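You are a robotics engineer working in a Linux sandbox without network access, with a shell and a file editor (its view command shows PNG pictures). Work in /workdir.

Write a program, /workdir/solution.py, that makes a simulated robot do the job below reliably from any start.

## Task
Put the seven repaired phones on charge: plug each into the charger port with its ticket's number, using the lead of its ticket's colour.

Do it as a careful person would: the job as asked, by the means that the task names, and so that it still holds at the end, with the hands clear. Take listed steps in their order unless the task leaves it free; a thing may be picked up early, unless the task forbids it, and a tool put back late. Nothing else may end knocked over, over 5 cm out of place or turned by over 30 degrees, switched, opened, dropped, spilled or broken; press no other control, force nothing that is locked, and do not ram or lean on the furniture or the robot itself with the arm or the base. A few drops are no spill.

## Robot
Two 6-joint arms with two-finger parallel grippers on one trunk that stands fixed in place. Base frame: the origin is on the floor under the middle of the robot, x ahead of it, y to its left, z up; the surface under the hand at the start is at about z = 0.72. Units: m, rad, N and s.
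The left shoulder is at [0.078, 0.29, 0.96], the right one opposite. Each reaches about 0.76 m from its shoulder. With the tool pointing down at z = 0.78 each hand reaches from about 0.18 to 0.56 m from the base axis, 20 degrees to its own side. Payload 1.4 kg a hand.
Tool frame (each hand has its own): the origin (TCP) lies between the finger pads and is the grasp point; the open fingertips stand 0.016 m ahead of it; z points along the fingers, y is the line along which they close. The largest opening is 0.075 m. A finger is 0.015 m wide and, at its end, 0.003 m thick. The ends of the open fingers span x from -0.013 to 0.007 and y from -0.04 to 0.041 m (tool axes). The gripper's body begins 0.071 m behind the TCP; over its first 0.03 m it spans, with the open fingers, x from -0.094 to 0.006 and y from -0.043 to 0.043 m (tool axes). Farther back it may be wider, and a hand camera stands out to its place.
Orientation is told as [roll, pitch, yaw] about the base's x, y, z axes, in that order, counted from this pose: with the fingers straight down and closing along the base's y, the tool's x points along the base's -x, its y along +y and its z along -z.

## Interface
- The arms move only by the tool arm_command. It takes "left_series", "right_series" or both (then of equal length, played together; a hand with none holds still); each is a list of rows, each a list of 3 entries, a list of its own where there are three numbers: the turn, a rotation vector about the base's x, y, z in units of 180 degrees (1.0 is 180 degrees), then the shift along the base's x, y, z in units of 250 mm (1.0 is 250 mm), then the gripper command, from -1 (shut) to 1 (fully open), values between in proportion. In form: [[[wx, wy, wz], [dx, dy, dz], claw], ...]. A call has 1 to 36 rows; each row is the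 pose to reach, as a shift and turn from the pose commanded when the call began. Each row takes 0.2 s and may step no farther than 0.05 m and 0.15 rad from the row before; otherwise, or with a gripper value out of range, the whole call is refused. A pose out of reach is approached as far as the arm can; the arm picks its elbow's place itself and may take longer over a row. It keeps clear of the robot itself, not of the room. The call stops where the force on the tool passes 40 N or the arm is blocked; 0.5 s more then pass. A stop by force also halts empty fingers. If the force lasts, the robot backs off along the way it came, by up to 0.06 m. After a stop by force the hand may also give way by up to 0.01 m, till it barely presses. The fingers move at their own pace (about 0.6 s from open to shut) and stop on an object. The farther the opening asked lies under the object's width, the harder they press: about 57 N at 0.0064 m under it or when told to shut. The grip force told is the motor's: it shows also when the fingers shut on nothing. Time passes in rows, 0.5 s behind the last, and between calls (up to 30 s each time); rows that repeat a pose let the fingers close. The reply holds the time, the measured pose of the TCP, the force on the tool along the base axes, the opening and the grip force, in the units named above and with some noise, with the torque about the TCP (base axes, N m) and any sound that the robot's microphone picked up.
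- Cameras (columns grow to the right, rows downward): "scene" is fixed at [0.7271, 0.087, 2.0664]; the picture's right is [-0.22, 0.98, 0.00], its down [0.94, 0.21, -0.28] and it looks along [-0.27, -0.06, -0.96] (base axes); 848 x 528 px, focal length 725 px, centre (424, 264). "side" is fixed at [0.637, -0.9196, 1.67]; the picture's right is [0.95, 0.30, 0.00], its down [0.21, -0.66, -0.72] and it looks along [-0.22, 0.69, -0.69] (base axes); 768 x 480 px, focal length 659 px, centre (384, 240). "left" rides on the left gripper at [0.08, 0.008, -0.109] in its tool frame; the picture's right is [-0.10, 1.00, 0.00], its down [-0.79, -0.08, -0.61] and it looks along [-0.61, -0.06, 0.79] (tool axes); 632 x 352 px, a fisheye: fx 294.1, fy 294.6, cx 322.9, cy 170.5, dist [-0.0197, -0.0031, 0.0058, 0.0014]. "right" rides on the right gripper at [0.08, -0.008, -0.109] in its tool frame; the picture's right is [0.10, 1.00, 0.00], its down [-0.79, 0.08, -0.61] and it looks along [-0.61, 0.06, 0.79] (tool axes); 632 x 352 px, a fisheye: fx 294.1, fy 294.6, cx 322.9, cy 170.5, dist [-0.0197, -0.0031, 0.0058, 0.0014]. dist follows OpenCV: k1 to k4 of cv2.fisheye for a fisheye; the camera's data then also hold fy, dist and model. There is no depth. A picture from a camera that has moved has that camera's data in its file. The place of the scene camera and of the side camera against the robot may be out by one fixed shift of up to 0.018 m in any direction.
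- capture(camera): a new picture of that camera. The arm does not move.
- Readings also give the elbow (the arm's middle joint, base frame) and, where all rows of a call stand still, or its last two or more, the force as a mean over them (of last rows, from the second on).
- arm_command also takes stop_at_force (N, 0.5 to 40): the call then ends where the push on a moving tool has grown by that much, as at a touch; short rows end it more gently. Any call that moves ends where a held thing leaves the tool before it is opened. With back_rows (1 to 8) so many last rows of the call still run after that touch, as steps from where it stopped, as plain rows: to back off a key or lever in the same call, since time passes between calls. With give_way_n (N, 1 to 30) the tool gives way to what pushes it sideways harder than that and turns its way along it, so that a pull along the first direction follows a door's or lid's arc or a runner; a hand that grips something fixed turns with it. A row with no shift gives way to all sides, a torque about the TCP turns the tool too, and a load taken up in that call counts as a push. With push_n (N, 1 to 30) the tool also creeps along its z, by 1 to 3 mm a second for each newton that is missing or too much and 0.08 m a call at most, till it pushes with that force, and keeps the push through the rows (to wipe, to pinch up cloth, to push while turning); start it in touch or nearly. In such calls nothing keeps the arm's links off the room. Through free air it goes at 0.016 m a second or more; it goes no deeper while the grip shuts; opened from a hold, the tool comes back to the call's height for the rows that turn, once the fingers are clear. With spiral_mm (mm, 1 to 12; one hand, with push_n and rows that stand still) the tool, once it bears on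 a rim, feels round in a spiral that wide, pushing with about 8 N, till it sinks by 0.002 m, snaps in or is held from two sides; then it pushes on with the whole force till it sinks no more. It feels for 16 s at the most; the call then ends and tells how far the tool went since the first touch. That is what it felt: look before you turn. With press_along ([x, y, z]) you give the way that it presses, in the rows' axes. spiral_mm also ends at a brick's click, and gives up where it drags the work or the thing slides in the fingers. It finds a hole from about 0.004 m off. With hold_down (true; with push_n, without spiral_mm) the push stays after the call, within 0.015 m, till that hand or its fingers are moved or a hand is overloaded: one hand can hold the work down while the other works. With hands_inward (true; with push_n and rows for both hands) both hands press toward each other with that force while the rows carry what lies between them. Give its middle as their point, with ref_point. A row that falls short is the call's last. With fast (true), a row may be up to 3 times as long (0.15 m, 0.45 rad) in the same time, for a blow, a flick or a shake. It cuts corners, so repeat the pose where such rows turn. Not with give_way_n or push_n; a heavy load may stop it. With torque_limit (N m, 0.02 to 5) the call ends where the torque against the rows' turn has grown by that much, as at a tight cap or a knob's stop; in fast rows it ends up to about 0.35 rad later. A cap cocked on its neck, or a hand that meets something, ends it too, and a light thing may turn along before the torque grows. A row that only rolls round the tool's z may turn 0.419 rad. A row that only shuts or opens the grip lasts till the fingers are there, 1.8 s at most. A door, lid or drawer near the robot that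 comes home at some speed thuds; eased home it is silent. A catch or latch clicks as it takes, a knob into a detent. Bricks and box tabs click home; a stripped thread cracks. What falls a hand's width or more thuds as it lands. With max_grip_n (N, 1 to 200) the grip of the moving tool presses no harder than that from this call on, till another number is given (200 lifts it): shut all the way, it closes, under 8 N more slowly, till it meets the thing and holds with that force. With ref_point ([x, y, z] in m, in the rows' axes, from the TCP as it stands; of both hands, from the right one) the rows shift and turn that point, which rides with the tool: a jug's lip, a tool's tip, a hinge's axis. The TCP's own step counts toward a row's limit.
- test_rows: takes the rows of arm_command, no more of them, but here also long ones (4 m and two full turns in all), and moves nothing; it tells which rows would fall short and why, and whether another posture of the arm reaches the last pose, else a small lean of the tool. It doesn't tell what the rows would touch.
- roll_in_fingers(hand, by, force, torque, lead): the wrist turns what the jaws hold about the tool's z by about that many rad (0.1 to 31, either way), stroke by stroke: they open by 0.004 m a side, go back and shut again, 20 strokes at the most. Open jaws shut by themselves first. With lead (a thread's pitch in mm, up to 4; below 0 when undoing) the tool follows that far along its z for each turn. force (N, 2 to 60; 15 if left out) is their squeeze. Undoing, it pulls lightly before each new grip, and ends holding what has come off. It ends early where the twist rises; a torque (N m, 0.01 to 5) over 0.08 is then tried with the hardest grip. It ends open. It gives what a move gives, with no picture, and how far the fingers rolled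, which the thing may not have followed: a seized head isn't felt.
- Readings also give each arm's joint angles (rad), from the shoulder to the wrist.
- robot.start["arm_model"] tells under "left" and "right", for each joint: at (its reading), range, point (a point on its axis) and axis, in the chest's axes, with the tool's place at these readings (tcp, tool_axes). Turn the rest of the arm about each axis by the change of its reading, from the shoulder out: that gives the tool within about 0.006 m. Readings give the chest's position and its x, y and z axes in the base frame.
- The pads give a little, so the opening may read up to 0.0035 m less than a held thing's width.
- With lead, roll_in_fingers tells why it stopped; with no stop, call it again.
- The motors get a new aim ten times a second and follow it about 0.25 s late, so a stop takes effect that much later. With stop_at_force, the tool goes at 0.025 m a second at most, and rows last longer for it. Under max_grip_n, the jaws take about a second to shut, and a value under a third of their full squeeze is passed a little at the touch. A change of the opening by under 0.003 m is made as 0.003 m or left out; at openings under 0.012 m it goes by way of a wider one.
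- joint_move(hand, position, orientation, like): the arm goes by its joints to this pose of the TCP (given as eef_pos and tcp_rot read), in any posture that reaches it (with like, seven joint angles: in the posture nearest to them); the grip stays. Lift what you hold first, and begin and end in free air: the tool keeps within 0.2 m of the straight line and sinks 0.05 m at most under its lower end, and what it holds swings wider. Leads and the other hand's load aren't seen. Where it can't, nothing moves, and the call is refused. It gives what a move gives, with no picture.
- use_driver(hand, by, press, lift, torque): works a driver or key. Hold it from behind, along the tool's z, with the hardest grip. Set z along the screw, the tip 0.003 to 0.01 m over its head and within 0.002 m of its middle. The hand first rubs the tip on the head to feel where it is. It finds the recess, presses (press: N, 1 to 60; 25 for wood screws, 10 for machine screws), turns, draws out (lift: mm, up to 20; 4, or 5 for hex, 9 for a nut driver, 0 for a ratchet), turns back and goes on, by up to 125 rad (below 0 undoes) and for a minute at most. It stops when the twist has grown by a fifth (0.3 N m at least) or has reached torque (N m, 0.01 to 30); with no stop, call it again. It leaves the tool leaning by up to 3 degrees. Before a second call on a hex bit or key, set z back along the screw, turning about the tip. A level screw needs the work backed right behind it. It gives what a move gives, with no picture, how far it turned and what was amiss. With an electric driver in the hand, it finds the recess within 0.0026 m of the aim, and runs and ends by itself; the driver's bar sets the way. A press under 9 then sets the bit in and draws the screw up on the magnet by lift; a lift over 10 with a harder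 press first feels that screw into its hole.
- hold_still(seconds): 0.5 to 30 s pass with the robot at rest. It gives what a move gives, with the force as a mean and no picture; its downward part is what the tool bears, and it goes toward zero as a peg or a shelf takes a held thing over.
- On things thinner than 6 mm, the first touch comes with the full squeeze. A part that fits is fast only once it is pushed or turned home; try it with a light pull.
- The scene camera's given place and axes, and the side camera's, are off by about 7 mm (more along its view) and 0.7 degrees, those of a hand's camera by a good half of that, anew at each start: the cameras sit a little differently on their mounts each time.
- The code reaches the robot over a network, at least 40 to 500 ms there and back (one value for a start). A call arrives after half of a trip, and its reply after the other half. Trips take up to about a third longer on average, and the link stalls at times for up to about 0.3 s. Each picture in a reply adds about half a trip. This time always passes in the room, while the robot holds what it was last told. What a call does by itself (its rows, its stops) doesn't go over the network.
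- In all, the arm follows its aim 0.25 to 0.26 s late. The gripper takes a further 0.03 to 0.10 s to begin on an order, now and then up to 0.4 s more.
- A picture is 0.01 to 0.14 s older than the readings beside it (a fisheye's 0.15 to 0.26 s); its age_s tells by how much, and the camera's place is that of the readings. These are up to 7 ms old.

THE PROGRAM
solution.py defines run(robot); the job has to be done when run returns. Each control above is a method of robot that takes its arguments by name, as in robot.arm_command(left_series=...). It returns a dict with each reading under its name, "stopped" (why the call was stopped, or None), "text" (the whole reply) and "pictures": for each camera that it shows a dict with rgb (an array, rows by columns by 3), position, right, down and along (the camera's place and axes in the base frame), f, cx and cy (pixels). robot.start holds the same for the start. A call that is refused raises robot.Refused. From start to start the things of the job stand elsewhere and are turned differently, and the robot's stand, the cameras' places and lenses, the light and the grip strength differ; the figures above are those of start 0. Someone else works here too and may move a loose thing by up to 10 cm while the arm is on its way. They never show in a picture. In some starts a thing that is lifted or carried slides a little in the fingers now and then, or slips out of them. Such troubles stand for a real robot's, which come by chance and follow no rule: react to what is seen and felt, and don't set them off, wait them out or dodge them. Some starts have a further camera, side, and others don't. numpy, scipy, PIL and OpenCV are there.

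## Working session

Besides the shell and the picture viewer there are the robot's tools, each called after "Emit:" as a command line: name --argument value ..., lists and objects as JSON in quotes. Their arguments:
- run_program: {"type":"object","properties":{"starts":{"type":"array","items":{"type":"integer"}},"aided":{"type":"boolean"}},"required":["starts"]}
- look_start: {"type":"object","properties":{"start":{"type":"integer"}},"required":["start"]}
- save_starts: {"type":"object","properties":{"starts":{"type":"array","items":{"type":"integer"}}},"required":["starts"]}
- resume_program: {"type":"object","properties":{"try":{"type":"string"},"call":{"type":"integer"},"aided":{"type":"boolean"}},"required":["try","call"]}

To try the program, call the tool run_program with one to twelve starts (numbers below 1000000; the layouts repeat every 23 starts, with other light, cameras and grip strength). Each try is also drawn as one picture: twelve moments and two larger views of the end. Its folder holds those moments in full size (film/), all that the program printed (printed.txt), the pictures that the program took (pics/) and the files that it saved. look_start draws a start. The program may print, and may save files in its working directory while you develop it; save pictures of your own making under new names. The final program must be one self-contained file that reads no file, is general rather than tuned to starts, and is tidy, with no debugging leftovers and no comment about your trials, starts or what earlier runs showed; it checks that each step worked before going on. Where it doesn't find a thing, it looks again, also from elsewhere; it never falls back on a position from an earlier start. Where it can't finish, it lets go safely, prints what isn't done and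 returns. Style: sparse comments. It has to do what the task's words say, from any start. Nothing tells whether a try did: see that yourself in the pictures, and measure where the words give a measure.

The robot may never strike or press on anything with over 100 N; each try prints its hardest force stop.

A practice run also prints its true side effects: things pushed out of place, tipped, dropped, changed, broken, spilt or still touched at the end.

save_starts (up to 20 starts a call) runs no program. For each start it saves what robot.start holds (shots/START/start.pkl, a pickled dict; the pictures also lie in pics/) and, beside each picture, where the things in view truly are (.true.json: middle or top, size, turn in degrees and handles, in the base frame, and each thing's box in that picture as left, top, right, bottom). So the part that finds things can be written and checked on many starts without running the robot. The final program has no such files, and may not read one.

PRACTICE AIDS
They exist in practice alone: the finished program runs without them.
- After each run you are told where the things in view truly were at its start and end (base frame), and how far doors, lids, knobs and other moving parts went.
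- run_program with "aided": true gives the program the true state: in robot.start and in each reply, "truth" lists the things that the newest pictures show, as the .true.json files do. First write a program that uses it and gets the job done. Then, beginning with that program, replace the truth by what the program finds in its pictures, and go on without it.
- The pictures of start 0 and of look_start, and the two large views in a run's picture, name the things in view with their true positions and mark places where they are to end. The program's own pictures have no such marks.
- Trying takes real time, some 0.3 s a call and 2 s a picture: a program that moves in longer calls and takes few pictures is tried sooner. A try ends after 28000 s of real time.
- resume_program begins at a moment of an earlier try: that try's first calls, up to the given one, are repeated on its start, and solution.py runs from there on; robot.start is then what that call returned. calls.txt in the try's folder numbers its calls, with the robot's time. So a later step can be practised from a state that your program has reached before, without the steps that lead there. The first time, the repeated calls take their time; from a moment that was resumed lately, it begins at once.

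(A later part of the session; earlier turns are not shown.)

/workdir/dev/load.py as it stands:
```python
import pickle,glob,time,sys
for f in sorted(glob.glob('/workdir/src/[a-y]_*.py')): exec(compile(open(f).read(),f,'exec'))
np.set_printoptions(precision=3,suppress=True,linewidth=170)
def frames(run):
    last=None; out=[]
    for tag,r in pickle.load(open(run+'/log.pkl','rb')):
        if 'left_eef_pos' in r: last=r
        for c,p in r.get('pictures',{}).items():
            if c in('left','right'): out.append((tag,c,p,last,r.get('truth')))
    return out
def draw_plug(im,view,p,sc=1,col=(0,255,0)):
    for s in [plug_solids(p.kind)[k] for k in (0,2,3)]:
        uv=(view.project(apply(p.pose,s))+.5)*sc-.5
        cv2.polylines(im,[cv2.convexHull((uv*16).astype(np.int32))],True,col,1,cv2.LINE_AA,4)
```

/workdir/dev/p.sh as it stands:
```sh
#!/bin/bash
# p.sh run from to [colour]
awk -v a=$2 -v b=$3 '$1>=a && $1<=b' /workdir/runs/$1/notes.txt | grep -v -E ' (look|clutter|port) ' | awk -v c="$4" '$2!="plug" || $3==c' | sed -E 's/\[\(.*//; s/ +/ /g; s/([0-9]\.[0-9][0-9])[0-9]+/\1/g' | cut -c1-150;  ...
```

```bash
cd /workdir; dev/p.sh 023_start1 129 148 white | grep -E 'close|down|held|hold'; dev/p.sh 023_start1 265 295 x | grep -v -E '==|####|width'; dev/p.sh 023_start3 169 193 x | grep -v -E '==|####|width'; grep -h ' port ' runs/023_start1/notes.txt | awk '$1>265 && $1<295'; python3 dev/vn.py v/a.png 4 3 110 80 runs/023_start1 137 141 273 277 runs/023_start3 176 181
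```

```text
133 close 0.08 0.14 0.99
134 down [-7.23 -5.31 -5.53 0.55 -1.89 0.82]
136 held -0.41 2.5 [ 0.6 -0. 0. ]mm 0.24 0.76 True
141 hold 0.01 [0.5 0. 0.8]mm 0.09 0.67 [1.1 0. 1.8]mm pitch -11.65 0.09
269 close 0.12 0.18 1
271 down [ 0.26 -0.6 -12.21 0.69 -0.28 0.86]
273 held 0.92 3.23 [0.3 0.4 0. ]mm 0.02 0.77 True
277 hold 0.01 [-0.3 0. -0.5]mm 0.15 0.76 [-0.2 0. -0.3]mm pitch 0.50 0.14
278 near [-5.3 0.9 1.1]mm
279 touch [1.3 0.2 1.1]mm
280 try [1.3 0. 0.2]mm [ 1.8 -0.9 1.1]mm [ 0. -0.8 -1.3]mm
281 try [ 1.3 0. -0.5]mm [ 1.8 -0.3 0.7]mm [ 0. -0.4 -1.8]mm
282 try [1.3 0.8 0.2]mm [1.9 0.6 0.8]mm [ 0. -0.2 -2.4]mm
283 try [ 1.3 -0.8 0.2]mm [ 1.1 -2. -2.9]mm [ 0. -0.1 -2.8]mm
284 try [1.1 0. 1.1]mm [ 1.1 -0.5 -0.6]mm [ 0. 0.5 -1.3]mm
285 try [ 1.1 0. -2. ]mm [ 0.9 -1.1 -2.9]mm [ 0. 0.7 -0.4]mm
287 hold 0.01 [-0.2 0. -0.4]mm 0.10 0.75 [-0.2 0. -0.3]mm pitch -0.91 0.10
288 near [-4.5 -0.5 2.2]mm
289 touch [ 1.3 -1. 0.6]mm
290 try [1.3 0. 0.2]mm [ 1.3 0.2 -1.4]mm [ 0. 0.8 -2. ]mm
291 try [ 1.3 0. -0.5]mm [3.5 0.9 0.5]mm [ 0. 0.7 -1.2]mm
292 heard: snap
292 push 15 [7.5 1.2 0.3]mm

174 close 0.08 0.16 0.99
175 down [-2.11 -4.65 1.43 1.52 0.87 -1.05]
177 held -0.23 4.12 [1.6 0.4 0. ]mm 0.06 0.83 True
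181 hold 0.01 [ 0.1 -0. 0.1]mm 0.21 0.80 [ 0.2 -0. 0.3]mm pitch 0.68 0.20
182 near [-2.2 -0.7 0.8]mm
183 touch [ 1.6 0.6 -0. ]mm
184 try [1.6 0. 0.3]mm [ 2.4 0.5 -0.2]mm [ 0. 0.3 -0.6]mm
185 try [ 1.6 0. -0.4]mm [ 2.1 0.4 -0.2]mm [ 0. 0.1 -0.3]mm
186 try [1.6 0.8 0.3]mm [ 2.6 0.2 -0. ]mm [ 0. -0.1 -0.4]mm
187 try [ 1.6 -0.8 0.3]mm [ 4.5 -1.7 0.1]mm [ 0. 0.2 -0.3]mm
188 heard: snap
188 push 15 [ 7.9 -1.7 2. ]mm

277 port [ 0.  -0.2  0. ]mm 0.9603
287 port [ 0.5 -0.2  0. ]mm 0.9626
```

View /workdir/v/a.png

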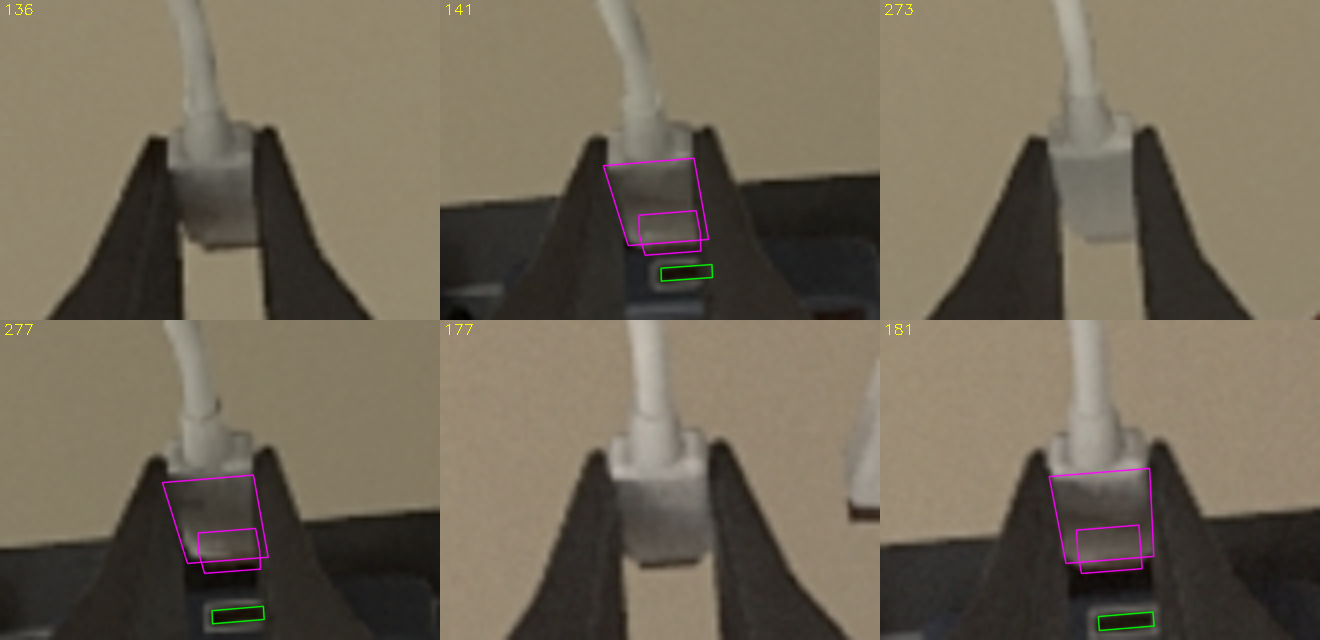

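```bash
cd /workdir; wc -l src/*.py dev/tail.py; cat dev/build.sh; cat dev/tail.py; cat src/a_geometry.py src/b_rack.py
```

```text
  209 src/a_geometry.py
  104 src/b_rack.py
  250 src/c_view.py
  189 src/d_arm.py
  254 src/e_plan.py
   83 src/f_insert.py
  513 src/g_job.py
   13 src/z_main.py
   26 dev/tail.py
 1641 total
#!/bin/bash
# build.sh [main file]
cd /workdir; cat src/[a-y]_*.py ${1:-src/z_main.py} dev/tail.py > solution.py; python3 -m py_compile solution.py

import pickle as _pk, time as _t
_CAP=450; _LOG=[]; _N=[0]; _ROBOT=[None]
np.set_printoptions(precision=2,suppress=True,linewidth=200)
def _fmt(a):
    if isinstance(a,(float,np.floating)): return '%.4g'%a
    if isinstance(a,np.ndarray) and abs(a).max()<1 and a.size<4: return str(np.round(a*1e3,1))+'mm'
    return str(a)
def note(*a,view=None,arm=None):
    line='%d %s'%(_N[0],' '.join(map(_fmt,a))); rec=dict(line=line,call=_N[0])
    if view is not None: rec.update(jpg=cv2.imencode('.png',view.rgb)[1],pose=view.pose,mount=arm.mount,opening=arm.opening,side=arm.side,held=arm.held and (arm.held.colour,arm.held.kind.name,arm.held.pose),rack=arm.calibration.parts(arm.side)[0],truth=_ROBOT[0].truth)
    _LOG.append(rec)
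class _Spy:
    def __init__(s,r): s.r=r; s.start=r.start; s.Refused=r.Refused; s.truth=None
    def __getattr__(s,n):
        def f(**k):
            if _N[0]>=_CAP: raise SystemError('call cap')
            _N[0]+=1; rep=getattr(s.r,n)(**k); s.truth=rep.get('truth'); s.last=rep; return rep
        return f
_run=run
def run(robot):
    _ROBOT[0]=_Spy(robot); t=_t.time()
    try: _run(_ROBOT[0])
    except SystemError as e: print(e)
    finally:
        open('notes.txt','w').write('\n'.join(r['line'] for r in _LOG)+'\n'); _pk.dump(_LOG,open('notes.pkl','wb')); print('real %d s'%(_t.time()-t))
"""Puts the seven repaired phones on charge.

All planning is done in the rack's frame: origin on the table under the middle of the
charger's face, x into the rack, y to the left, z up. The hand cameras find their own
pose in that frame from the rack's edges, so the arms' reading errors drop out.
"""
import itertools
from collections import Counter, namedtuple
from contextlib import suppress
from functools import cache

import cv2
import numpy as np
from scipy.optimize import least_squares, linear_sum_assignment
from scipy.spatial.transform import Rotation

MM = 0.001
X, Y, Z = np.eye(3)
SIDES = {'left': 1, 'right': -1}
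TABLE_HEIGHT = 0.72
inv = np.linalg.inv
norm = np.linalg.norm


# ---------------------------------------------------------------- geometry

def turn(vector):
    return Rotation.from_rotvec(vector).as_matrix()


def rotvec(matrix):
    return Rotation.from_matrix(matrix).as_rotvec()


def frame(position=(0, 0, 0), axes=np.eye(3)):
    pose = np.eye(4)
    pose[:3, :3], pose[:3, 3] = axes, position
    return pose


def flat(x, y, z, yaw=0.0):
    return frame((x, y, z), turn(Z * yaw))


def apply(pose, points):
    return np.asarray(points, float) @ pose[:3, :3].T + pose[:3, 3]


def nudged(pose, step):
    """The pose turned about its own origin by step[:3] and shifted by step[3:]."""
    return frame(pose[:3, 3] + step[3:], turn(step[:3]) @ pose[:3, :3])


def shifted(pose, shift):
    return frame(pose[:3, 3] + shift, pose[:3, :3])


def gap(goal, pose):
    return np.r_[rotvec(goal[:3, :3] @ pose[:3, :3].T), goal[:3, 3] - pose[:3, 3]]


def heading(pose):
    return np.arctan2(pose[1, 0], pose[0, 0])


def squared(axes):
    u, _, v = np.linalg.svd(np.array(axes, float))
    return u @ v


def ramp(value, low, high):
    return np.clip((value - low) / (high - low), 0, 1)


def sample(image, uv):
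    grid = uv.astype(np.float32).reshape(len(uv), -1, 2)
    values = cv2.remap(image, grid[..., 0], grid[..., 1], cv2.INTER_LINEAR)
    return values.reshape(uv.shape[:-1] + image.shape[2:])


def grown(mask, pixels):
    kernel = cv2.getStructuringElement(cv2.MORPH_ELLIPSE, (2 * pixels + 1,) * 2)
    return cv2.dilate(mask.astype(np.uint8), kernel) > 0


class Lens:
    def __init__(self, picture):
        self.focal = np.array([picture['f'], picture['fy']])
        self.centre = np.array([picture['cx'], picture['cy']])
        self.terms = np.r_[picture['dist'][::-1], 1.0]
        rows, columns = np.indices(picture['rgb'].shape[:2])
        m = (np.dstack([columns, rows]) - self.centre) / self.focal
        radius = norm(m, axis=2) + 1e-9
        angle = radius
        for _ in range(6):
            angle = radius / np.polyval(self.terms, angle ** 2)
        self.rays = np.dstack([m * (np.sin(angle) / radius)[..., None], np.cos(angle)])
        self.rim = radius > 1.04
        self.rim[[0, 1, -2, -1]] = self.rim[:, [0, 1, -2, -1]] = True

    def project(self, pose, points):
        q = (points - pose[:3, 3]) @ pose[:3, :3]
        radius = np.hypot(q[..., 0], q[..., 1]) + 1e-12
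        angle = np.arctan2(radius, q[..., 2])
        scale = angle * np.polyval(self.terms, angle ** 2) / radius
        return q[..., :2] * scale[..., None] * self.focal + self.centre


# ---------------------------------------------------------------- edge fitting

Edges = namedtuple('Edges', 'points along bright part')


def edges_of(lines):
    """Sample points on lines given as (from, to, bright side, count, part)."""
    rows = []
    for a, b, bright, count, part in lines:
        a, b = np.array(a, float), np.array(b, float)
        rows += [(a + (b - a) * (k + 1) / (count + 1), (b - a) / norm(b - a), bright, part)
                 for k in range(count)]
    return Edges(*map(np.array, zip(*rows)))


def rectangle(middle, u, v, sign, counts, part):
    lines = []
    for s in (1, -1):
        lines.append((middle + s * v - u, middle + s * v + u, -s * sign * v / norm(v), counts[0], part))
        lines.append((middle + s * u - v, middle + s * u + v, -s * sign * u / norm(u), counts[1], part))
    return lines


def edge_normals(lens, pose, edges):
    uv = lens.project(pose, edges.points)
    along = lens.project(pose, edges.points + 1e-4 * edges.along) - uv
    bright = lens.project(pose, edges.points + 1e-4 * edges.bright) - uv
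    normal = along[:, ::-1] * [-1, 1] / norm(along, axis=1, keepdims=True)
    return uv, normal * np.sign((normal * bright).sum(1))[:, None]


def edge_offsets(grey, uv, normal, reach):
    """How far along each normal the picture's edge lies, and how clear it is."""
    steps = np.arange(-reach - 1, reach + 1.01, 0.5)
    profile = sample(grey, uv[:, None] + steps[None, :, None] * normal[:, None])
    rise, steps, i = profile[:, 4:] - profile[:, :-4], steps[2:-2], np.arange(len(uv))
    k = np.argmax((rise * np.exp(-0.5 * (steps / reach) ** 2))[:, 1:-1], 1) + 1
    for _ in range(2):
        k = np.clip(k + (rise[i, k + 1] > rise[i, k]) - (rise[i, k - 1] > rise[i, k]), 1, len(steps) - 2)
    a, b, c = rise[i, k - 1], rise[i, k], rise[i, k + 1]
    offset = steps[k] + 0.25 * (a - c) / np.minimum(a - 2 * b + c, -1e-6)
    return offset.clip(-reach, reach), ramp(b / (profile[i, k + 2] + 25), 0.08, 0.38) * (b >= a) * (b >= c)


EdgeFit = namedtuple('EdgeFit', 'pose information matched share')


def fit_edges(lens, grey, pose, edges, spread, reaches=(7, 5, 4, 3, 2, 2), guess=None):
    """The camera pose near `pose` at which the model's edges lie on the picture's."""
    step = np.zeros(6) if guess is None else gap(guess, pose)
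    prior = np.diag(np.repeat(spread, 3) ** -2.0)
    if len(edges.points) < 10:
        return EdgeFit(pose, prior, 0, 0.0)
    for reach in reaches:
        uv, normal = edge_normals(lens, nudged(pose, step), edges)
        offset, clear = edge_offsets(grey, uv, normal, reach)
        slope = np.array([((lens.project(nudged(pose, step + d), edges.points) - uv) * normal).sum(1)
                          for d in 1e-5 * np.eye(6)]).T / 1e-5
        change = np.zeros(6)
        for _ in range(6):
            weight = clear / (1 + ((offset - slope @ change) * 4 / reach) ** 2) ** 2
            information = slope.T @ (slope * weight[:, None]) + prior
            change = np.linalg.solve(information, slope.T @ (weight * offset) - prior @ step)
        step = step + change
    matched = (clear > 0.2) & (abs(offset - slope @ change) < 0.8)
    return EdgeFit(nudged(pose, step), information, matched.sum(), matched.mean())


def grey_of(rgb):
    return cv2.GaussianBlur(rgb.max(2).astype(np.float32), (0, 0), 0.6)


# ---------------------------------------------------------------- fingers

FINGER_BACK = MM * np.array([(5.45, 2.86, 13.9), (5.7, 7.6, -13.7), (6.0, 20.45, -45)])
FINGER_FRONT = MM * np.array([(-5.7, 0, 13.9), (-22, 0.3, -5), (-52, 2.45, -38)])
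FINGER_TIP = MM * np.array([5.45, 0, 13.9])


def finger_edges(opening):
    lines = []
    for s in (1, -1):
        back, front, tip = [(p + Y * opening / 2) * [1, s, 1] for p in (FINGER_BACK, FINGER_FRONT, FINGER_TIP)]
        lines += [(back[k], back[k + 1], s * Y, 7, 'back') for k in (0, 1)]
        lines += [(front[k], front[k + 1], -s * Y, 7, 'front') for k in (0, 1)]
        lines.append((tip + s * Y * MM, back[0] - s * Y * MM, Z, 3, 'tip'))
    return edges_of(lines)


def finger_mask(lens, mount, opening):
    mask = np.zeros(lens.rim.shape, np.uint8)
    root = MM * np.array([(6, 25, -55), (6, 26, -70), (6, 0, -70), (-60, 2, -60), (-30, 25, -60)])
    ends = (np.vstack([FINGER_TIP, FINGER_BACK[:2], FINGER_FRONT[:2]]),
            np.vstack([FINGER_BACK[1:], FINGER_FRONT[1:], root]))
    for s, corners in itertools.product((1, -1), ends):
        uv = lens.project(mount, (corners + Y * opening / 2) * [1, s, 1])
        cv2.fillConvexPoly(mask, cv2.convexHull((uv * 16).astype(np.int32)), 1, shift=4)
    top = lens.project(mount, MM * np.array([0, 0, -62.0]))
    mask[int(top[1]):, 110:530] = 1
    return (mask > 0) | lens.rim


# ---------------------------------------------------------------- rack

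CHARGER = MM * np.array([(0, -107.3, 20.1), (148.6, 107.3, 58.3)])
BASE_FRONT, BASE_ENDS = 14.1 * MM, (-0.3655, 0.4475)
PHONE_Y = [0.157 + 0.08165 * k for k in (3, 2, 1, 0)] + [-0.157 - 0.08165 * k for k in (0, 1, 2)]
TICKET_X, TICKET_Z, TICKET_HALF = 48.1 * MM, 31.45 * MM, (31.5 * MM, 25.4 * MM)
PORT_HALF, SOCKET_HALF = (6.75 * MM, 2.87 * MM), (4.3 * MM, 1.2 * MM)


def charger_port(number):
    return MM * np.array([0, (4 - number) * 28.0, 31.3])


def phone_port(slot):
    return np.array([-0.8 * MM, PHONE_Y[slot], 25.1 * MM])


def ticket_pose(slot, skew):
    return flat(TICKET_X, PHONE_Y[slot], TICKET_Z, skew)


def rack_edges(skews):
    (x0, _, z0), (x1, y, z1) = CHARGER
    lines = [((x0, -y, z0), (x0, y, z0), Z, 24, 'charger'), ((x1, -y, z1), (x1, y, z1), -X, 12, 'charger'),
             ((BASE_FRONT, BASE_ENDS[0], 0), (BASE_FRONT, BASE_ENDS[1], 0), -X, 60, 'base')]
    for s in (1, -1):
        lines += [((x0, s * y, z0), (x0, s * y, z1), -s * Y, 5, 'flank'),
                  ((x0, s * y, z1), (x1, s * y, z1), -s * Y, 8, 'flank')]
    for k, skew in enumerate(skews):
        u, v, _, middle = ticket_pose(k, skew)[:3].T
        lines += rectangle(middle, u * TICKET_HALF[0], v * TICKET_HALF[1], 1, (6, 6), 'ticket %d' % k)
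        lines += rectangle(charger_port(k + 1), Y * PORT_HALF[0], Z * PORT_HALF[1], -1, (3, 1), 'port')
        lines += rectangle(phone_port(k), Y * SOCKET_HALF[0], Z * SOCKET_HALF[1], -1, (3, 1), 'socket')
    return edges_of(lines)


def behind_charger(eye, points):
    ray = eye - points
    a, b = (CHARGER[0] + 0.5 * MM - points) / ray, (CHARGER[1] - 0.5 * MM - points) / ray
    enter, leave = np.minimum(a, b).max(-1), np.maximum(a, b).min(-1)
    return (enter < leave) & (leave > 0)


def in_sight(edges, lens, pose, hidden):
    eye, points, part = pose[:3, 3], edges.points, edges.part
    ray = eye - points
    face_size = -ray[:, 0] / (ray ** 2).sum(1)
    seen = sample((~hidden).astype(np.float32), lens.project(pose, points)) > 0.99
    seen &= ~behind_charger(eye, points)
    seen &= (part != 'flank') | (ray[:, 1] * points[:, 1] < 0)
    seen &= (part != 'base') | (ray[:, 2] * BASE_FRONT < -ray[:, 0] * 0.017)
    seen &= ((part != 'socket') | (face_size > 3.3)) & ((part != 'port') | (face_size > 1.7))
    return Edges(*(column[seen] for column in edges))


def best_aim(lens, grey, pose, edges, hidden, reach):
    """The turn of the camera, up to `reach` pixels, that best lays the edges on the picture."""
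    if len(edges.points) < 10:
        return pose
    uv, normal = edge_normals(lens, pose, edges)
    soft = cv2.GaussianBlur(np.log(grey + 25), (0, 0), 2)
    slope = np.dstack([cv2.Sobel(soft, -1, 1, 0), cv2.Sobel(soft, -1, 0, 1)]) / 8
    slope *= (~hidden / (norm(slope, axis=2) + 0.05))[..., None]
    angles = np.arange(-reach, reach + 1, 2) / lens.focal[0]
    turns = np.array(list(itertools.product(angles, angles, angles[::2])))
    flow = np.array([lens.project(pose @ frame(axes=turn(d)), edges.points) - uv for d in 1e-4 * np.eye(3)]) / 1e-4
    score = (sample(slope, uv + np.einsum('tk,knd->tnd', turns, flow)) * normal).sum((1, 2))
    return pose @ frame(axes=turn(turns[score.argmax()]))


def track_rack(lens, grey, pose, edges, hidden, spread, reach):
    guess = best_aim(lens, grey, pose, in_sight(edges, lens, pose, hidden), hidden, reach) if reach else pose
    return fit_edges(lens, grey, pose, in_sight(edges, lens, guess, hidden), spread, guess=guess)


def find_rack(lens, grey, pose, edges, hidden):
    """Searches the whole table for the rack's pattern of light and dark; `pose` is in the base frame."""
    cell, corner = 0.008, np.array([-0.06, -0.42, 0])
    x, y = np.meshgrid(np.arange(corner[0], 0.17, cell), np.arange(corner[1], 0.5, cell), indexing='ij')
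    pattern = np.zeros(x.shape, np.float32)
    pattern[(x < -0.02) | (y < BASE_ENDS[0] - 0.015) | (y > BASE_ENDS[1] + 0.015)] = 0.5
    pattern[(x > 0) & (x < 0.14) & (y > BASE_ENDS[0]) & (y < BASE_ENDS[1]) & (abs(y) > 0.14)] = -1
    pattern[(x > 0.01) & (x < 0.15) & (abs(y) < 0.09)] = 1
    for middle in PHONE_Y:
        pattern[(abs(x - TICKET_X) < TICKET_HALF[0]) & (abs(y - middle) < TICKET_HALF[1])] = 1
    light = np.log(grey + 8)
    level = np.percentile(light[:150][~hidden[:150]], [8, 60]).mean()
    light = cv2.GaussianBlur((np.tanh(4 * (light - level)) * ~hidden).astype(np.float32), (0, 0), 1.5)
    x, y = np.meshgrid(np.arange(0.2, 0.95, cell), np.arange(-0.85, 0.85, cell), indexing='ij')
    grid, tilts, found = np.dstack([x, y, np.full(x.shape, TICKET_Z)]), np.radians([-6, -3, 0, 3, 6]), []
    for yaw, roll, pitch in itertools.product(np.radians(np.arange(-20, 21, 4)), tilts, tilts):
        camera = inv(flat(0, 0, TABLE_HEIGHT, yaw)) @ nudged(pose, np.r_[roll, pitch, 0, 0, 0, 0])
        match = cv2.matchTemplate(sample(light, lens.project(camera, grid)), pattern, cv2.TM_CCORR)
        at = np.unravel_index(match.argmax(), match.shape)
        found.append((match[at], shifted(camera, corner - grid[at] * [1, 1, 0])))
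    fits = []
    for _, camera in sorted(found, key=lambda item: -item[0])[:4]:
        for reach in (10, 0):
            fit = track_rack(lens, grey, camera, edges, hidden, (0.06, 0.03), reach)
            camera = fit.pose
        fits.append(fit)
    return max(fits, key=lambda fit: fit.matched)
```

```bash
cd /workdir; cat src/c_view.py src/d_arm.py
```

```text
# ---------------------------------------------------------------- leads in a picture

HUES = {'green': -2.6, 'yellow': -1.53, 'orange': -0.75, 'red': 0.0, 'purple': 1.18, 'blue': 2.03}
LEAST_SATURATION = [0.3 if colour == 'green' else 0.42 for colour in HUES]
COLOURS = list(HUES) + ['white']
TABLE_ZONE = ((-0.34, 0.008), (-0.48, 0.56))

Kind = namedtuple('Kind', 'name length width height shell')
WIDE = Kind('wide', 25 * MM, 15.5 * MM, 7.6 * MM, 10 * MM)
NARROW = Kind('narrow', 22 * MM, 11.5 * MM, 6.4 * MM, 6.5 * MM)
KINDS = (WIDE, NARROW)
CABLE = Kind('cable', 17 * MM, 3.8 * MM, 3.8 * MM, 0)
SLEEVE = (9 * MM, 3.6 * MM, 2.6 * MM)

Plug = namedtuple('Plug', 'colour kind pose misfit seen')
Strand = namedtuple('Strand', 'kind pose distance')


def hue_of(tone):
    """Nearest hue and saturation of colours that are given relative to the table's."""
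    hue = np.arctan2(tone[..., 2] - tone[..., 1], tone[..., 0] - tone[..., 1])
    nearest = np.cos(hue[..., None] - np.array(list(HUES.values()), np.float32)).argmax(-1)
    return nearest, np.ptp(tone, axis=-1) / (tone.max(-1) + 0.05)


def plug_solids(kind):
    """Corners of a plug's body, top face, sleeve and metal shell; the origin is the body's middle."""
    box = np.array(list(itertools.product((1, -1), repeat=3))) / 2
    ring = np.array([(0, np.cos(a), np.sin(a)) for a in np.arange(8) * np.pi / 4])
    body, end = box * kind[1:4], X * kind.length / 2
    sleeve = np.vstack([ring * SLEEVE[1] - end, ring * SLEEVE[2] - end - X * SLEEVE[0]])
    shell = box * [kind.shell, 0.72 * kind.width, 0.5 * kind.height] + end + X * kind.shell / 2
    return body, body[::2], sleeve, shell


def outside(corners, pixels):
    """Signed distance of pixels from the convex outline of the corners."""
    hull = corners[cv2.convexHull(corners.astype(np.float32), returnPoints=False)[:, 0]]
    side = np.roll(hull, -1, 0) - hull
    normal = side[:, ::-1] * [1, -1] / (norm(side, axis=1, keepdims=True) + 1e-9)
    return (pixels @ normal.T - (hull * normal).sum(1)).max(1)


class View:
    """A hand camera's picture, with the camera's pose in the rack's frame."""

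    def __init__(self, lens, rgb, pose, fingers):
        self.lens, self.rgb, self.pose, self.fingers = lens, rgb, pose, fingers
        rays = lens.rays @ pose[:3, :3].T
        ground = pose[:3, 3] - rays * (pose[2, 3] / np.minimum(rays[..., 2:], -1e-3))
        self.open = ~grown(fingers, 1)
        self.below_ports = ground[..., 0] * pose[2, 3] < 0.018 * (ground[..., 0] - pose[0, 3])
        self.table = self.open.copy()
        for axis, (low, high) in enumerate(TABLE_ZONE):
            self.table &= (ground[..., axis] > low) & (ground[..., axis] < high)
        middle = self.table & (ground[..., 0] > -0.24) & (ground[..., 1] > -0.4) & (ground[..., 1] < 0.48)
        self.tone = self.relative_to_table(rgb, middle if middle.sum() > 500 else ~fingers)
        nearest, saturation = hue_of(self.tone)
        lit = ramp(self.tone.max(2), 0.2, 0.35)
        strong = grown((saturation * lit > np.take(LEAST_SATURATION, nearest)) & ~fingers, 2)
        tint = ramp(saturation, 0.04, 0.65) * lit * strong
        self.share = {colour: (tint * (nearest == k)).astype(np.float32) for k, colour in enumerate(HUES)}
        red, green, blue = cv2.split(self.tone)
        pale = ramp((blue - red) / (blue + 0.05), 0.03, 0.15) * ramp(blue / (green + 0.01), 0.9, 0.98) * ~strong
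        self.pale = pale * ramp(blue, 0.28, 0.42)
        self.share['white'] = (pale * ramp(blue, 0.4, 0.8) + ramp(blue, 1.15, 1.75) * ~strong) / 2
        self.leads = sum(self.share.values())

    def relative_to_table(self, rgb, where):
        usual = np.median(rgb[where], 0)
        plain = self.table & (abs(np.log((rgb + 1.0) / usual)).max(2) < 0.35)
        small = np.where(plain[..., None], rgb, usual).astype(np.uint8)[::4, ::4]
        local = cv2.resize(cv2.medianBlur(np.ascontiguousarray(small), 19).astype(np.float32), rgb.shape[1::-1])
        return rgb / (cv2.GaussianBlur(local, (0, 0), 8) + 1)

    def project(self, points):
        return self.lens.project(self.pose, points)

    def at(self, image, points):
        return sample(image.astype(np.float32, copy=False), self.project(points))

    def fit_plug(self, colour, kind, guess, moves=((X * MM, Y * MM), (Z / 20,)), raised=False):
        """Lays a plug's outline on the picture; other leads and the fingers may hide part of it."""
        solids, levels, image = plug_solids(kind), (1, 0, 1, 0), self.share[colour]
        known = (self.open if raised else self.table) * (1 - ramp(self.leads - image, 0.2, 0.6))
        if colour == 'white' and raised:
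            levels, image, known = (1, 0, 1, 0.3), self.pale, known * self.below_ports
        elif colour == 'white':
            levels = (0.55, 1, 0.9, 0.25)
        steps = np.array([np.r_[0, 0, 0, d] for d in moves[0]] + [np.r_[w, 0, 0, 0] for w in moves[1]])
        state = np.zeros(len(steps))
        outline = lambda v, solid: self.project(apply(nudged(guess, v @ steps), solid))
        for margin in (4 * MM, 2.5 * MM):
            box = outline(state, solids[0] + np.sign(solids[0]) * [margin, margin, margin / 3])
            region = cv2.fillConvexPoly(np.zeros(known.shape, np.uint8), cv2.convexHull(box.round().astype(np.int32)), 1)
            rows, columns = np.nonzero(region * known)
            if len(rows) < 40:
                return Plug(colour, kind, guess, 9.0, 0.0)
            pixels, weight, share = np.c_[columns, rows], known[rows, columns], image[rows, columns]

            def cover(v):
                model = np.max([level * (0.5 - 0.5 * np.tanh(outside(outline(v, solid), pixels)))
                                for solid, level in zip(solids, levels) if level], 0)
                return model * np.clip((weight * model) @ share / ((weight * model) @ model + 1e-6), 0.7, 1.05)

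            state = least_squares(lambda v: np.r_[weight * (cover(v) - share), 0.05 * v], state,
                                  max_nfev=12, xtol=0.01, ftol=1e-3).x
        model, body = cover(state), outline(state, solids[0])
        misfit = weight @ (model - share) ** 2 / (weight @ model ** 2 + 1)
        seen = weight[outside(body, pixels) < 0].sum() / cv2.contourArea(cv2.convexHull(body.astype(np.float32)))
        return Plug(colour, kind, nudged(guess, state @ steps), misfit, min(seen, 1.0))

    def plugs(self, colour):
        """Fits of both kinds at every spot where a plug of this colour may lie on the table."""
        cell, zone = 1.5 * MM, TABLE_ZONE
        x, y = np.meshgrid(np.arange(*zone[0], cell), np.arange(*zone[1], cell), indexing='ij')
        own = ramp(self.share[colour], 0.1, 0.6) * self.table
        layers = [self.at(own, np.dstack([x, y, 0 * x + z * MM])) for z in (1.2, 3.5, 5.8)]
        solid, low = np.min(layers, 0), layers[1]
        blobs = cv2.GaussianBlur(solid, (0, 0), 3.5 * MM / cell)
        peaks = np.argwhere((blobs > 0.5) & (blobs == cv2.dilate(blobs, np.ones((11, 11)))))
        alone = blobs - cv2.GaussianBlur(solid, (0, 0), 14 * MM / cell)
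        inner = np.array(list(itertools.product((-8, -4, 0, 4, 8), (-4, 0, 4))))
        outer = np.array([(a, b) for a in (-8, -3, 3, 8) for b in (-10.5, 10.5)] + [(16, -4), (16, 0), (16, 4)]
                         + [(-17, 7), (-17, -7)])
        tail = np.array([(-15, 0), (-18, 0), (-21, 0), (-24, 0)])
        beside_tail = np.array([(a, b) for a in (-20, -23) for b in (-5.5, 5.5)])
        yaws = np.arange(36) * np.pi / 18
        spin = np.array([turn(Z * a)[:2, :2] for a in yaws]) * MM / cell
        shifts = np.array(list(itertools.product(range(-4, 5, 2), repeat=2)))
        found = []
        for peak in sorted(peaks, key=lambda p: -alone[tuple(p)])[:12]:
            def mean(image, points):
                cells = peak + shifts[:, None, None] + np.einsum('yab,nb->yna', spin, points)
                return sample(image, cells[..., ::-1]).mean(-1)

            score = mean(solid, inner) - mean(solid, outer) + 0.5 * mean(low, tail)
            s, a = np.unravel_index(score.argmax(), score.shape)
            spot = np.array(zone)[:, 0] + (peak + shifts[s]) * cell
            mere_light = colour == 'white' and (mean(low, tail) - mean(low, beside_tail))[s, a] < 0.4
            if score[s, a] > 0.6 and not mere_light and all(norm(spot - fits[0].pose[:2, 3]) > 0.012 for fits in found):
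                found.append([self.fit_plug(colour, kind, flat(*spot, kind.height / 2, yaws[a])) for kind in KINDS])
        return found

    def strands(self, colour, point):
        """Where this lead lies bare enough for the fingers, by the distance along it from a point.

        Each strand heads along the lead toward that point."""
        span = np.arange(-150, 151)
        points = np.dstack([*np.meshgrid(point[0] + span * MM, point[1] + span * MM, indexing='ij'),
                            np.full((len(span),) * 2, 2 * MM)])
        own = self.at(ramp(self.share[colour], 0.1, 0.5) * self.table, points)
        busy = self.at(np.maximum(ramp(self.leads, 0.25, 0.6), ~self.table), points)
        foreign = self.at(ramp(self.leads - self.share[colour], 0.25, 0.6), points)
        u, v = np.mgrid[-15:16, -15:16]
        yaws, line, score = np.arange(18) * np.pi / 18, [], []
        mean = lambda image, patch: cv2.filter2D(image, -1, patch / patch.sum())
        for yaw in yaws:
            along, across = abs(u * np.cos(yaw) + v * np.sin(yaw)), abs(v * np.cos(yaw) - u * np.sin(yaw))
            between, under = (along < 9) & (across < 6), (along < 9) & (across > 5) & (across < 12)
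            line.append(mean(own, (along < 8) & (across < 1.2)) - 1.5 * mean(foreign, between))
            score.append(line[-1] - 4 * mean(busy, under) - 4 * mean(foreign, between))
        score = np.array(score)
        trace = grown(np.max(line, 0) > 0.35, 5)
        if not trace.any():
            return []
        apart = np.where(trace, np.hypot(*np.meshgrid(span, span)), np.inf)
        distance, reached = np.full(trace.shape, np.inf), apart == apart.min()
        for step in range(0, 300, 2):
            distance[reached] = np.minimum(distance[reached], apart.min() + step)
            reached = grown(reached, 2) & trace
        distance = np.where(np.isinf(distance), 300 + apart, distance)
        best = score.max(0)
        strands = []
        for cell in np.argwhere((best > 0.6) & (best >= cv2.dilate(best, np.ones((5, 5)))))[:, :, None]:
            yaw = yaws[score[:, cell[0, 0], cell[1, 0]].argmax()]
            ends = (cell + np.outer([np.cos(yaw), np.sin(yaw)], [5, -5])).round().astype(int).clip(0, len(span) - 1)
            yaw += np.pi * np.less(*distance[tuple(ends)][::-1])
            strands.append(Strand(CABLE, flat(*points[tuple(cell[:, 0])], yaw), distance[tuple(cell[:, 0])] * MM))
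        return sorted(strands, key=lambda strand: strand.distance)

    def find_port(self, port, kind):
        """The port's place, put right sideways by where its dark mouth shows."""
        a, b = PORT_HALF if kind is WIDE else SOCKET_HALF
        y, z = (grid.ravel() for grid in np.mgrid[-a - MM:a + MM:30j, -b - MM:b + MM:14j])
        shifts = MM * np.mgrid[-3:3.1:0.5, -3:3.1:0.2, 0:1].reshape(3, -1).T
        points = port + shifts[:, None] + np.c_[0 * y, y, z]
        weight = self.at(self.open, points) + 1e-6
        seen, model = (values - np.average(values + 0 * weight, 1, weight)[:, None] for values in (
            np.log(self.at(self.rgb.max(2), points) + 10), np.tanh(np.maximum(abs(y) - a, abs(z) - b) * 3 / MM)))
        dot = lambda u, v: (weight * u * v).sum(1)
        likeness = dot(seen, model) / np.sqrt(dot(seen, seen) * dot(model, model) + 1e-9) * (weight.mean(1) > 0.55)
        note('port', shifts[likeness.argmax()], likeness.max())  #D
        return port + Y * shifts[likeness.argmax()] * (likeness.max() > 0.85)

    def clutter(self, pose, xs, ys, ignore=None):
        """The share of a patch, given in mm in the pose's axes, that leads cover or that can't be seen."""
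        x, y = np.meshgrid(xs, ys)
        points = apply(flat(*pose[:2, 3], 2 * MM, heading(pose)), MM * np.dstack([x, y, 0 * x]))
        leads = self.at(self.leads - self.share.get(ignore, 0), points)
        return np.mean(ramp(leads, 0.25, 0.6) + 0.3 * (1 - self.at(self.open, points)))


# ---------------------------------------------------------------- tickets

GLYPHS = """
....###.... ...####.... ...#####... ......###.. ..#######.. ....###.... .#########.
..#####.... ..#######.. ..#######.. .....####.. .########.. ...######.. .#########.
.######.... .###..###.. .###..###.. ....#####.. .###....... ..###.###.. ......####.
..#.###.... .###...###. ..#....###. ....#####.. .###....... .###....... ......###..
....###.... .......##.. .......##.. ...##.###.. .###.###... .###....... ......###..
....###.... ......###.. ....#####.. ..###.###.. .########.. .#######... .....###...
....###.... .....###... ....####... ..##..###.. .#########. .########.. .....###...
....###.... ....####... ....#####.. .##...###.. ..#....###. .###...###. ....###....
....###.... ...###..... .......###. .##...###.. .......###. .###...###. ....###....
....###.... ..###...... .##....###. ########### .......###. .###...###. ...###.....
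....###.... ..###...... .###..####. ......####. .###...###. .###...##.. ...###.....
.#########. .#########. .########.. ......###.. ..#######.. ..#######.. ...###.....
.#########. .#########. ..######... .......##.. ..######... ...#####... ...###.....
"""
DIGITS = np.array([[[c == '#' for c in word] for word in line.split()]
                   for line in GLYPHS.strip().splitlines()], float).swapaxes(0, 1)

Ticket = namedtuple('Ticket', 'colour number skew clarity')


def read_ticket(view, slot):
    """Colour, number and skew of one ticket, or None where it can't be made out."""
    pose = ticket_pose(slot, 0)
    edges = edges_of(rectangle(pose[:3, 3], X * TICKET_HALF[0], Y * TICKET_HALF[1], 1, (8, 8), 'ticket'))
    hidden = view.at(grown(view.fingers, 2), edges.points) > 0
    if hidden.any() or behind_charger(view.pose[:3, 3], edges.points).any():
        return None
    uv, normal = edge_normals(view.lens, view.pose, edges)
    offset, clear = edge_offsets(grey_of(view.rgb), uv, normal, 3)
    moves = (np.cross(Z, edges.points - pose[:3, 3]), X, Y, edges.bright)
    slope = np.array([((view.project(edges.points + 1e-4 * m) - uv) * normal).sum(1) / 1e-4 for m in moves]).T
    skew = np.linalg.lstsq(slope * clear[:, None], offset * clear, rcond=None)[0][0]
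    x, y = np.meshgrid(np.arange(13, -26, -1) * MM, np.arange(19, -20, -1) * MM, indexing='ij')
    patch = view.at(view.tone, apply(ticket_pose(slot, skew), np.dstack([x, y, 0 * x])))
    paper = np.median(patch[:, [0, -1]], (0, 1))
    ink = norm(patch - paper, axis=2)[:, 3:-3].reshape(13, 3, 11, 3).mean((1, 3))
    likeness = np.array([np.corrcoef(ink.ravel(), digit.ravel())[0, 1] for digit in DIGITS])
    second, best = np.sort(likeness)[-2:]
    if not (best > 0.7 and best - second > 0.05):
        return None
    nearest, saturation = hue_of(paper)
    return Ticket(COLOURS[nearest] if saturation > 0.38 else 'white', likeness.argmax() + 1, skew, best)


# ---------------------------------------------------------------- arms

JOINTS = [0, 1, 3, 4, 5, 6]
STIFFNESS = np.array([80, 80, 80, 10, 10, 10.0])
DOWN = np.diag([-1.0, 1.0, -1.0])
FULL_OPENING = 0.075
GENTLE, FIRM = 15, 200
BODY_FRONT, BODY_TOP = 0.203, 0.895
RANGES = {'left': (-0.26, 0.47), 'right': (-0.45, 0.30)}


class Trouble(Exception):
    """A step that didn't work and may be tried again."""


def hand(x, y, z, yaw=0.0, lean=25):
    """A tool pose with the fingers leaning forward by `lean` degrees."""
    return frame((x, y, z), turn(Z * yaw) @ turn(-Y * np.radians(lean)) @ DOWN)


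def camera_pose(picture):
    return frame(picture['position'], squared(np.transpose([picture[k] for k in ('right', 'down', 'along')])))


class Chain:
    def __init__(self, model, chest):
        self.home, self.limits, points, axes = (np.array(model[k])[JOINTS] for k in ('at', 'range', 'point', 'axis'))
        self.points, self.axes = points + chest, axes / norm(axes, axis=1, keepdims=True)
        self.tool = frame(np.add(model['tcp'], chest), squared(model['tool_axes']).T)

    def forward(self, joints):
        pose, axes, points = np.eye(4), [], []
        for axis, point, spin in zip(self.axes, self.points, turn(self.axes * (joints - self.home)[:, None])):
            axes.append(pose[:3, :3] @ axis)
            points.append(apply(pose, point))
            pose = pose @ frame(point - spin @ point, spin)
        pose = pose @ self.tool
        return pose, np.c_[axes, np.cross(axes, pose[:3, 3] - points)].T

    def room(self, joints):
        return min((joints - self.limits[:, 0]).min(), (self.limits[:, 1] - joints).min(), joints[2] - 0.35)

    def inverse(self, goal, joints=None):
        joints = self.home if joints is None else joints
        for _ in range(25):
            pose, jacobian = self.forward(joints)
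            error = gap(goal, pose)
            if abs(error).max() < 2e-5:
                break
            step = np.linalg.solve(jacobian.T @ jacobian + 1e-5 * np.eye(6), jacobian.T @ error)
            joints = joints + step * min(1, 0.4 / abs(step).max())
        return joints, norm(error)


class Calibration:
    """Kalman filter for the rack's place and for each arm's joint offsets."""

    def __init__(self):
        self.state = np.zeros(28)
        self.variance = np.diag(np.r_[0.3, 0.3, 0.004, 0.3, ([0.03] * 6 + [0.004] * 3 + [0.002] * 3) * 2] ** 2)
        self.state[0] = 0.5

    def parts(self, side, state=None):
        state = self.state if state is None else state
        own = state[4:16] if side == 'left' else state[16:]
        return flat(state[0], state[1], TABLE_HEIGHT + state[2], state[3]), own[:6], nudged(np.eye(4), own[6:])

    @property
    def rack(self):
        return self.parts('left')[0]

    def tool(self, arm, state=None):
        rack, offsets, wrist = self.parts(arm.side, state)
        return inv(rack) @ arm.chain.forward(arm.joints + offsets)[0] @ arm.model_error @ wrist

    def update(self, arm, fit):
        noise = inv(fit.information) + np.diag(np.repeat([0.004, 0.0015], 3) ** 2)
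        state = self.state
        for _ in range(3):
            camera = self.tool(arm, state) @ arm.mount
            slope = np.array([gap(self.tool(arm, state + d) @ arm.mount, camera) for d in 1e-5 * np.eye(28)]).T / 1e-5
            gain = self.variance @ slope.T @ inv(slope @ self.variance @ slope.T + noise)
            state = self.state + gain @ (gap(fit.pose, camera) + slope @ (state - self.state))
        self.state, self.variance = state, self.variance - gain @ slope @ self.variance


class Arm:
    def __init__(self, robot, side, calibration):
        self.robot, self.side, self.calibration, self.range = robot, side, calibration, RANGES[side]
        self.chain = Chain(robot.start['arm_model'][side], np.array(robot.start['chest position']))
        self.read(robot.start)
        picture = robot.start['pictures'][side]
        self.lens = Lens(picture)
        self.given_mount = self.mount = inv(self.reading) @ camera_pose(picture)
        self.backdrop = grey_of(picture['rgb'])
        self.commanded, self.correction = self.reading, np.zeros(6)
        self.claw, self.squeeze, self.held = 1.0, FIRM, None

    def read(self, reply):
        value = lambda name: np.array(reply[self.side + '_' + name])
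        self.reading = frame(value('eef_pos'), Rotation.from_euler('xyz', value('tcp_rot')).as_matrix() @ DOWN)
        self.joints, self.opening = value('joint angles')[JOINTS], float(value('gripper_width'))

    @property
    def model_error(self):
        return inv(self.chain.forward(self.joints)[0]) @ self.reading

    @property
    def pose(self):
        """Where the tool truly is, in the rack's frame."""
        return nudged(self.calibration.tool(self), self.correction)

    def solve(self, goal):
        """The joint angles for a pose, and how far in rad they stay from their ends; below 0 if it's out of reach."""
        rack, offsets, wrist = self.calibration.parts(self.side)
        joints, miss = self.chain.inverse(rack @ nudged(goal, -self.correction) @ inv(self.model_error @ wrist))
        return joints - offsets, -1.0 if miss > 1e-3 else self.chain.room(joints - offsets)

    def can_reach(self, goal, margin=0.05):
        """Whether the joints allow the pose, clear of the robot's body and of the other, parked hand."""
        camera = apply(self.calibration.rack @ goal, self.mount[:3, 3])
        inward = SIDES[self.side] * (goal[1, 3] - self.range[self.side == 'right'])
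        return (camera[0] > BODY_FRONT or camera[2] > BODY_TOP) and inward > 0 and self.solve(goal)[1] > margin

    def aim_for(self, goal, force=None, at=None):
        """The aim under which the soft joints bring the tool to `goal` while it pushes with `force`."""
        joints, room = self.solve(goal)
        if room < -0.1:
            raise Trouble('the %s arm cannot reach there' % self.side)
        if force is not None:
            axes = self.calibration.rack[:3, :3]
            load = np.r_[axes @ np.cross(goal[:3, :3] @ at, force), axes @ force]
            joints = joints + self.chain.forward(joints)[1].T @ load / STIFFNESS
        return joints

    def play(self, aims, stride=0.03, rest=2, ease=1):
        """Goes through joint angles, smoothed over `ease` rows; tells whether it was stopped, and what was heard."""
        error, forward = self.model_error, lambda joints: self.chain.forward(joints)[0]
        path = [self.chain.inverse(self.commanded @ inv(error), self.joints)[0]]
        for aim in aims:
            probes = [forward(joints) for joints in np.linspace(path[-1], aim, 5)]
            longest = max(max(norm(step[3:]) / stride, norm(step[:3]) / 0.12) for step in map(gap, probes[1:], probes))
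            path += list(np.linspace(path[-1], aim, int(4 * longest) + 2)[1:])
        path = path[:1] * (ease - 1) + path[1:] + path[-1:] * (rest + ease - 1)
        path, heard = [forward(np.mean(path[k:k + ease], 0)) @ error for k in range(len(path) - ease + 1)], ''
        while path:
            steps = [gap(pose, self.commanded) for pose in path[:36]]
            rows = [[list(step[:3] / np.pi), list(step[3:] / 0.25), self.claw] for step in steps]
            reply = self.robot.arm_command(**{self.side + '_series': rows}, max_grip_n=self.squeeze)
            self.read(reply)
            heard += ' '.join(line for line in reply['text'].splitlines() if line.startswith('heard'))
            if 'heard' in reply['text']: note(*[line for line in reply['text'].splitlines() if line.startswith('heard')])  #D
            if reply['stopped'] or 'out of reach' in reply['text']:
                self.commanded = self.reading
                note('STOP', self.side, str(reply['stopped'])[:150], [line[:160] for line in reply['text'].splitlines() if 'reach' in line])  #D
                return True, heard
            self.commanded, path = path[:36][-1], path[36:]
        return False, heard

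    def move(self, *goals, **pace):
        stopped, _ = self.play([self.aim_for(goal) for goal in goals], **pace)
        if stopped:
            raise Trouble('the %s arm was stopped on its way' % self.side)
        self.commanded = nudged(self.commanded, 0.5 * gap(self.reading, self.commanded))

    def set_jaws(self, opening):
        self.claw = float(np.clip(2 * opening / FULL_OPENING - 1, -1, 1))

    def work_jaws(self, opening):
        self.set_jaws(opening)
        self.squeeze = FIRM if opening else GENTLE
        self.play([], rest=5)

    def picture(self):
        picture = self.robot.capture(camera=self.side)['pictures'][self.side]
        self.reading = camera_pose(picture) @ inv(self.given_mount)
        if self.opening > FULL_OPENING - MM:
            self.backdrop = np.maximum(self.backdrop, grey_of(picture['rgb']))
        return picture['rgb']

    def find_mount(self):
        """Places the camera on the hand by the open fingers, which stay dark in every picture."""
        fit = fit_edges(self.lens, self.backdrop, self.given_mount, finger_edges(FULL_OPENING), (0.005, 0.004),
                        (22, 16, 12, 8, 5, 4, 3, 2, 2))
        note('mount', self.side, fit.share, gap(fit.pose, self.given_mount) * 1e3)  #D
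        if fit.share > 0.6:
            self.mount = fit.pose
```

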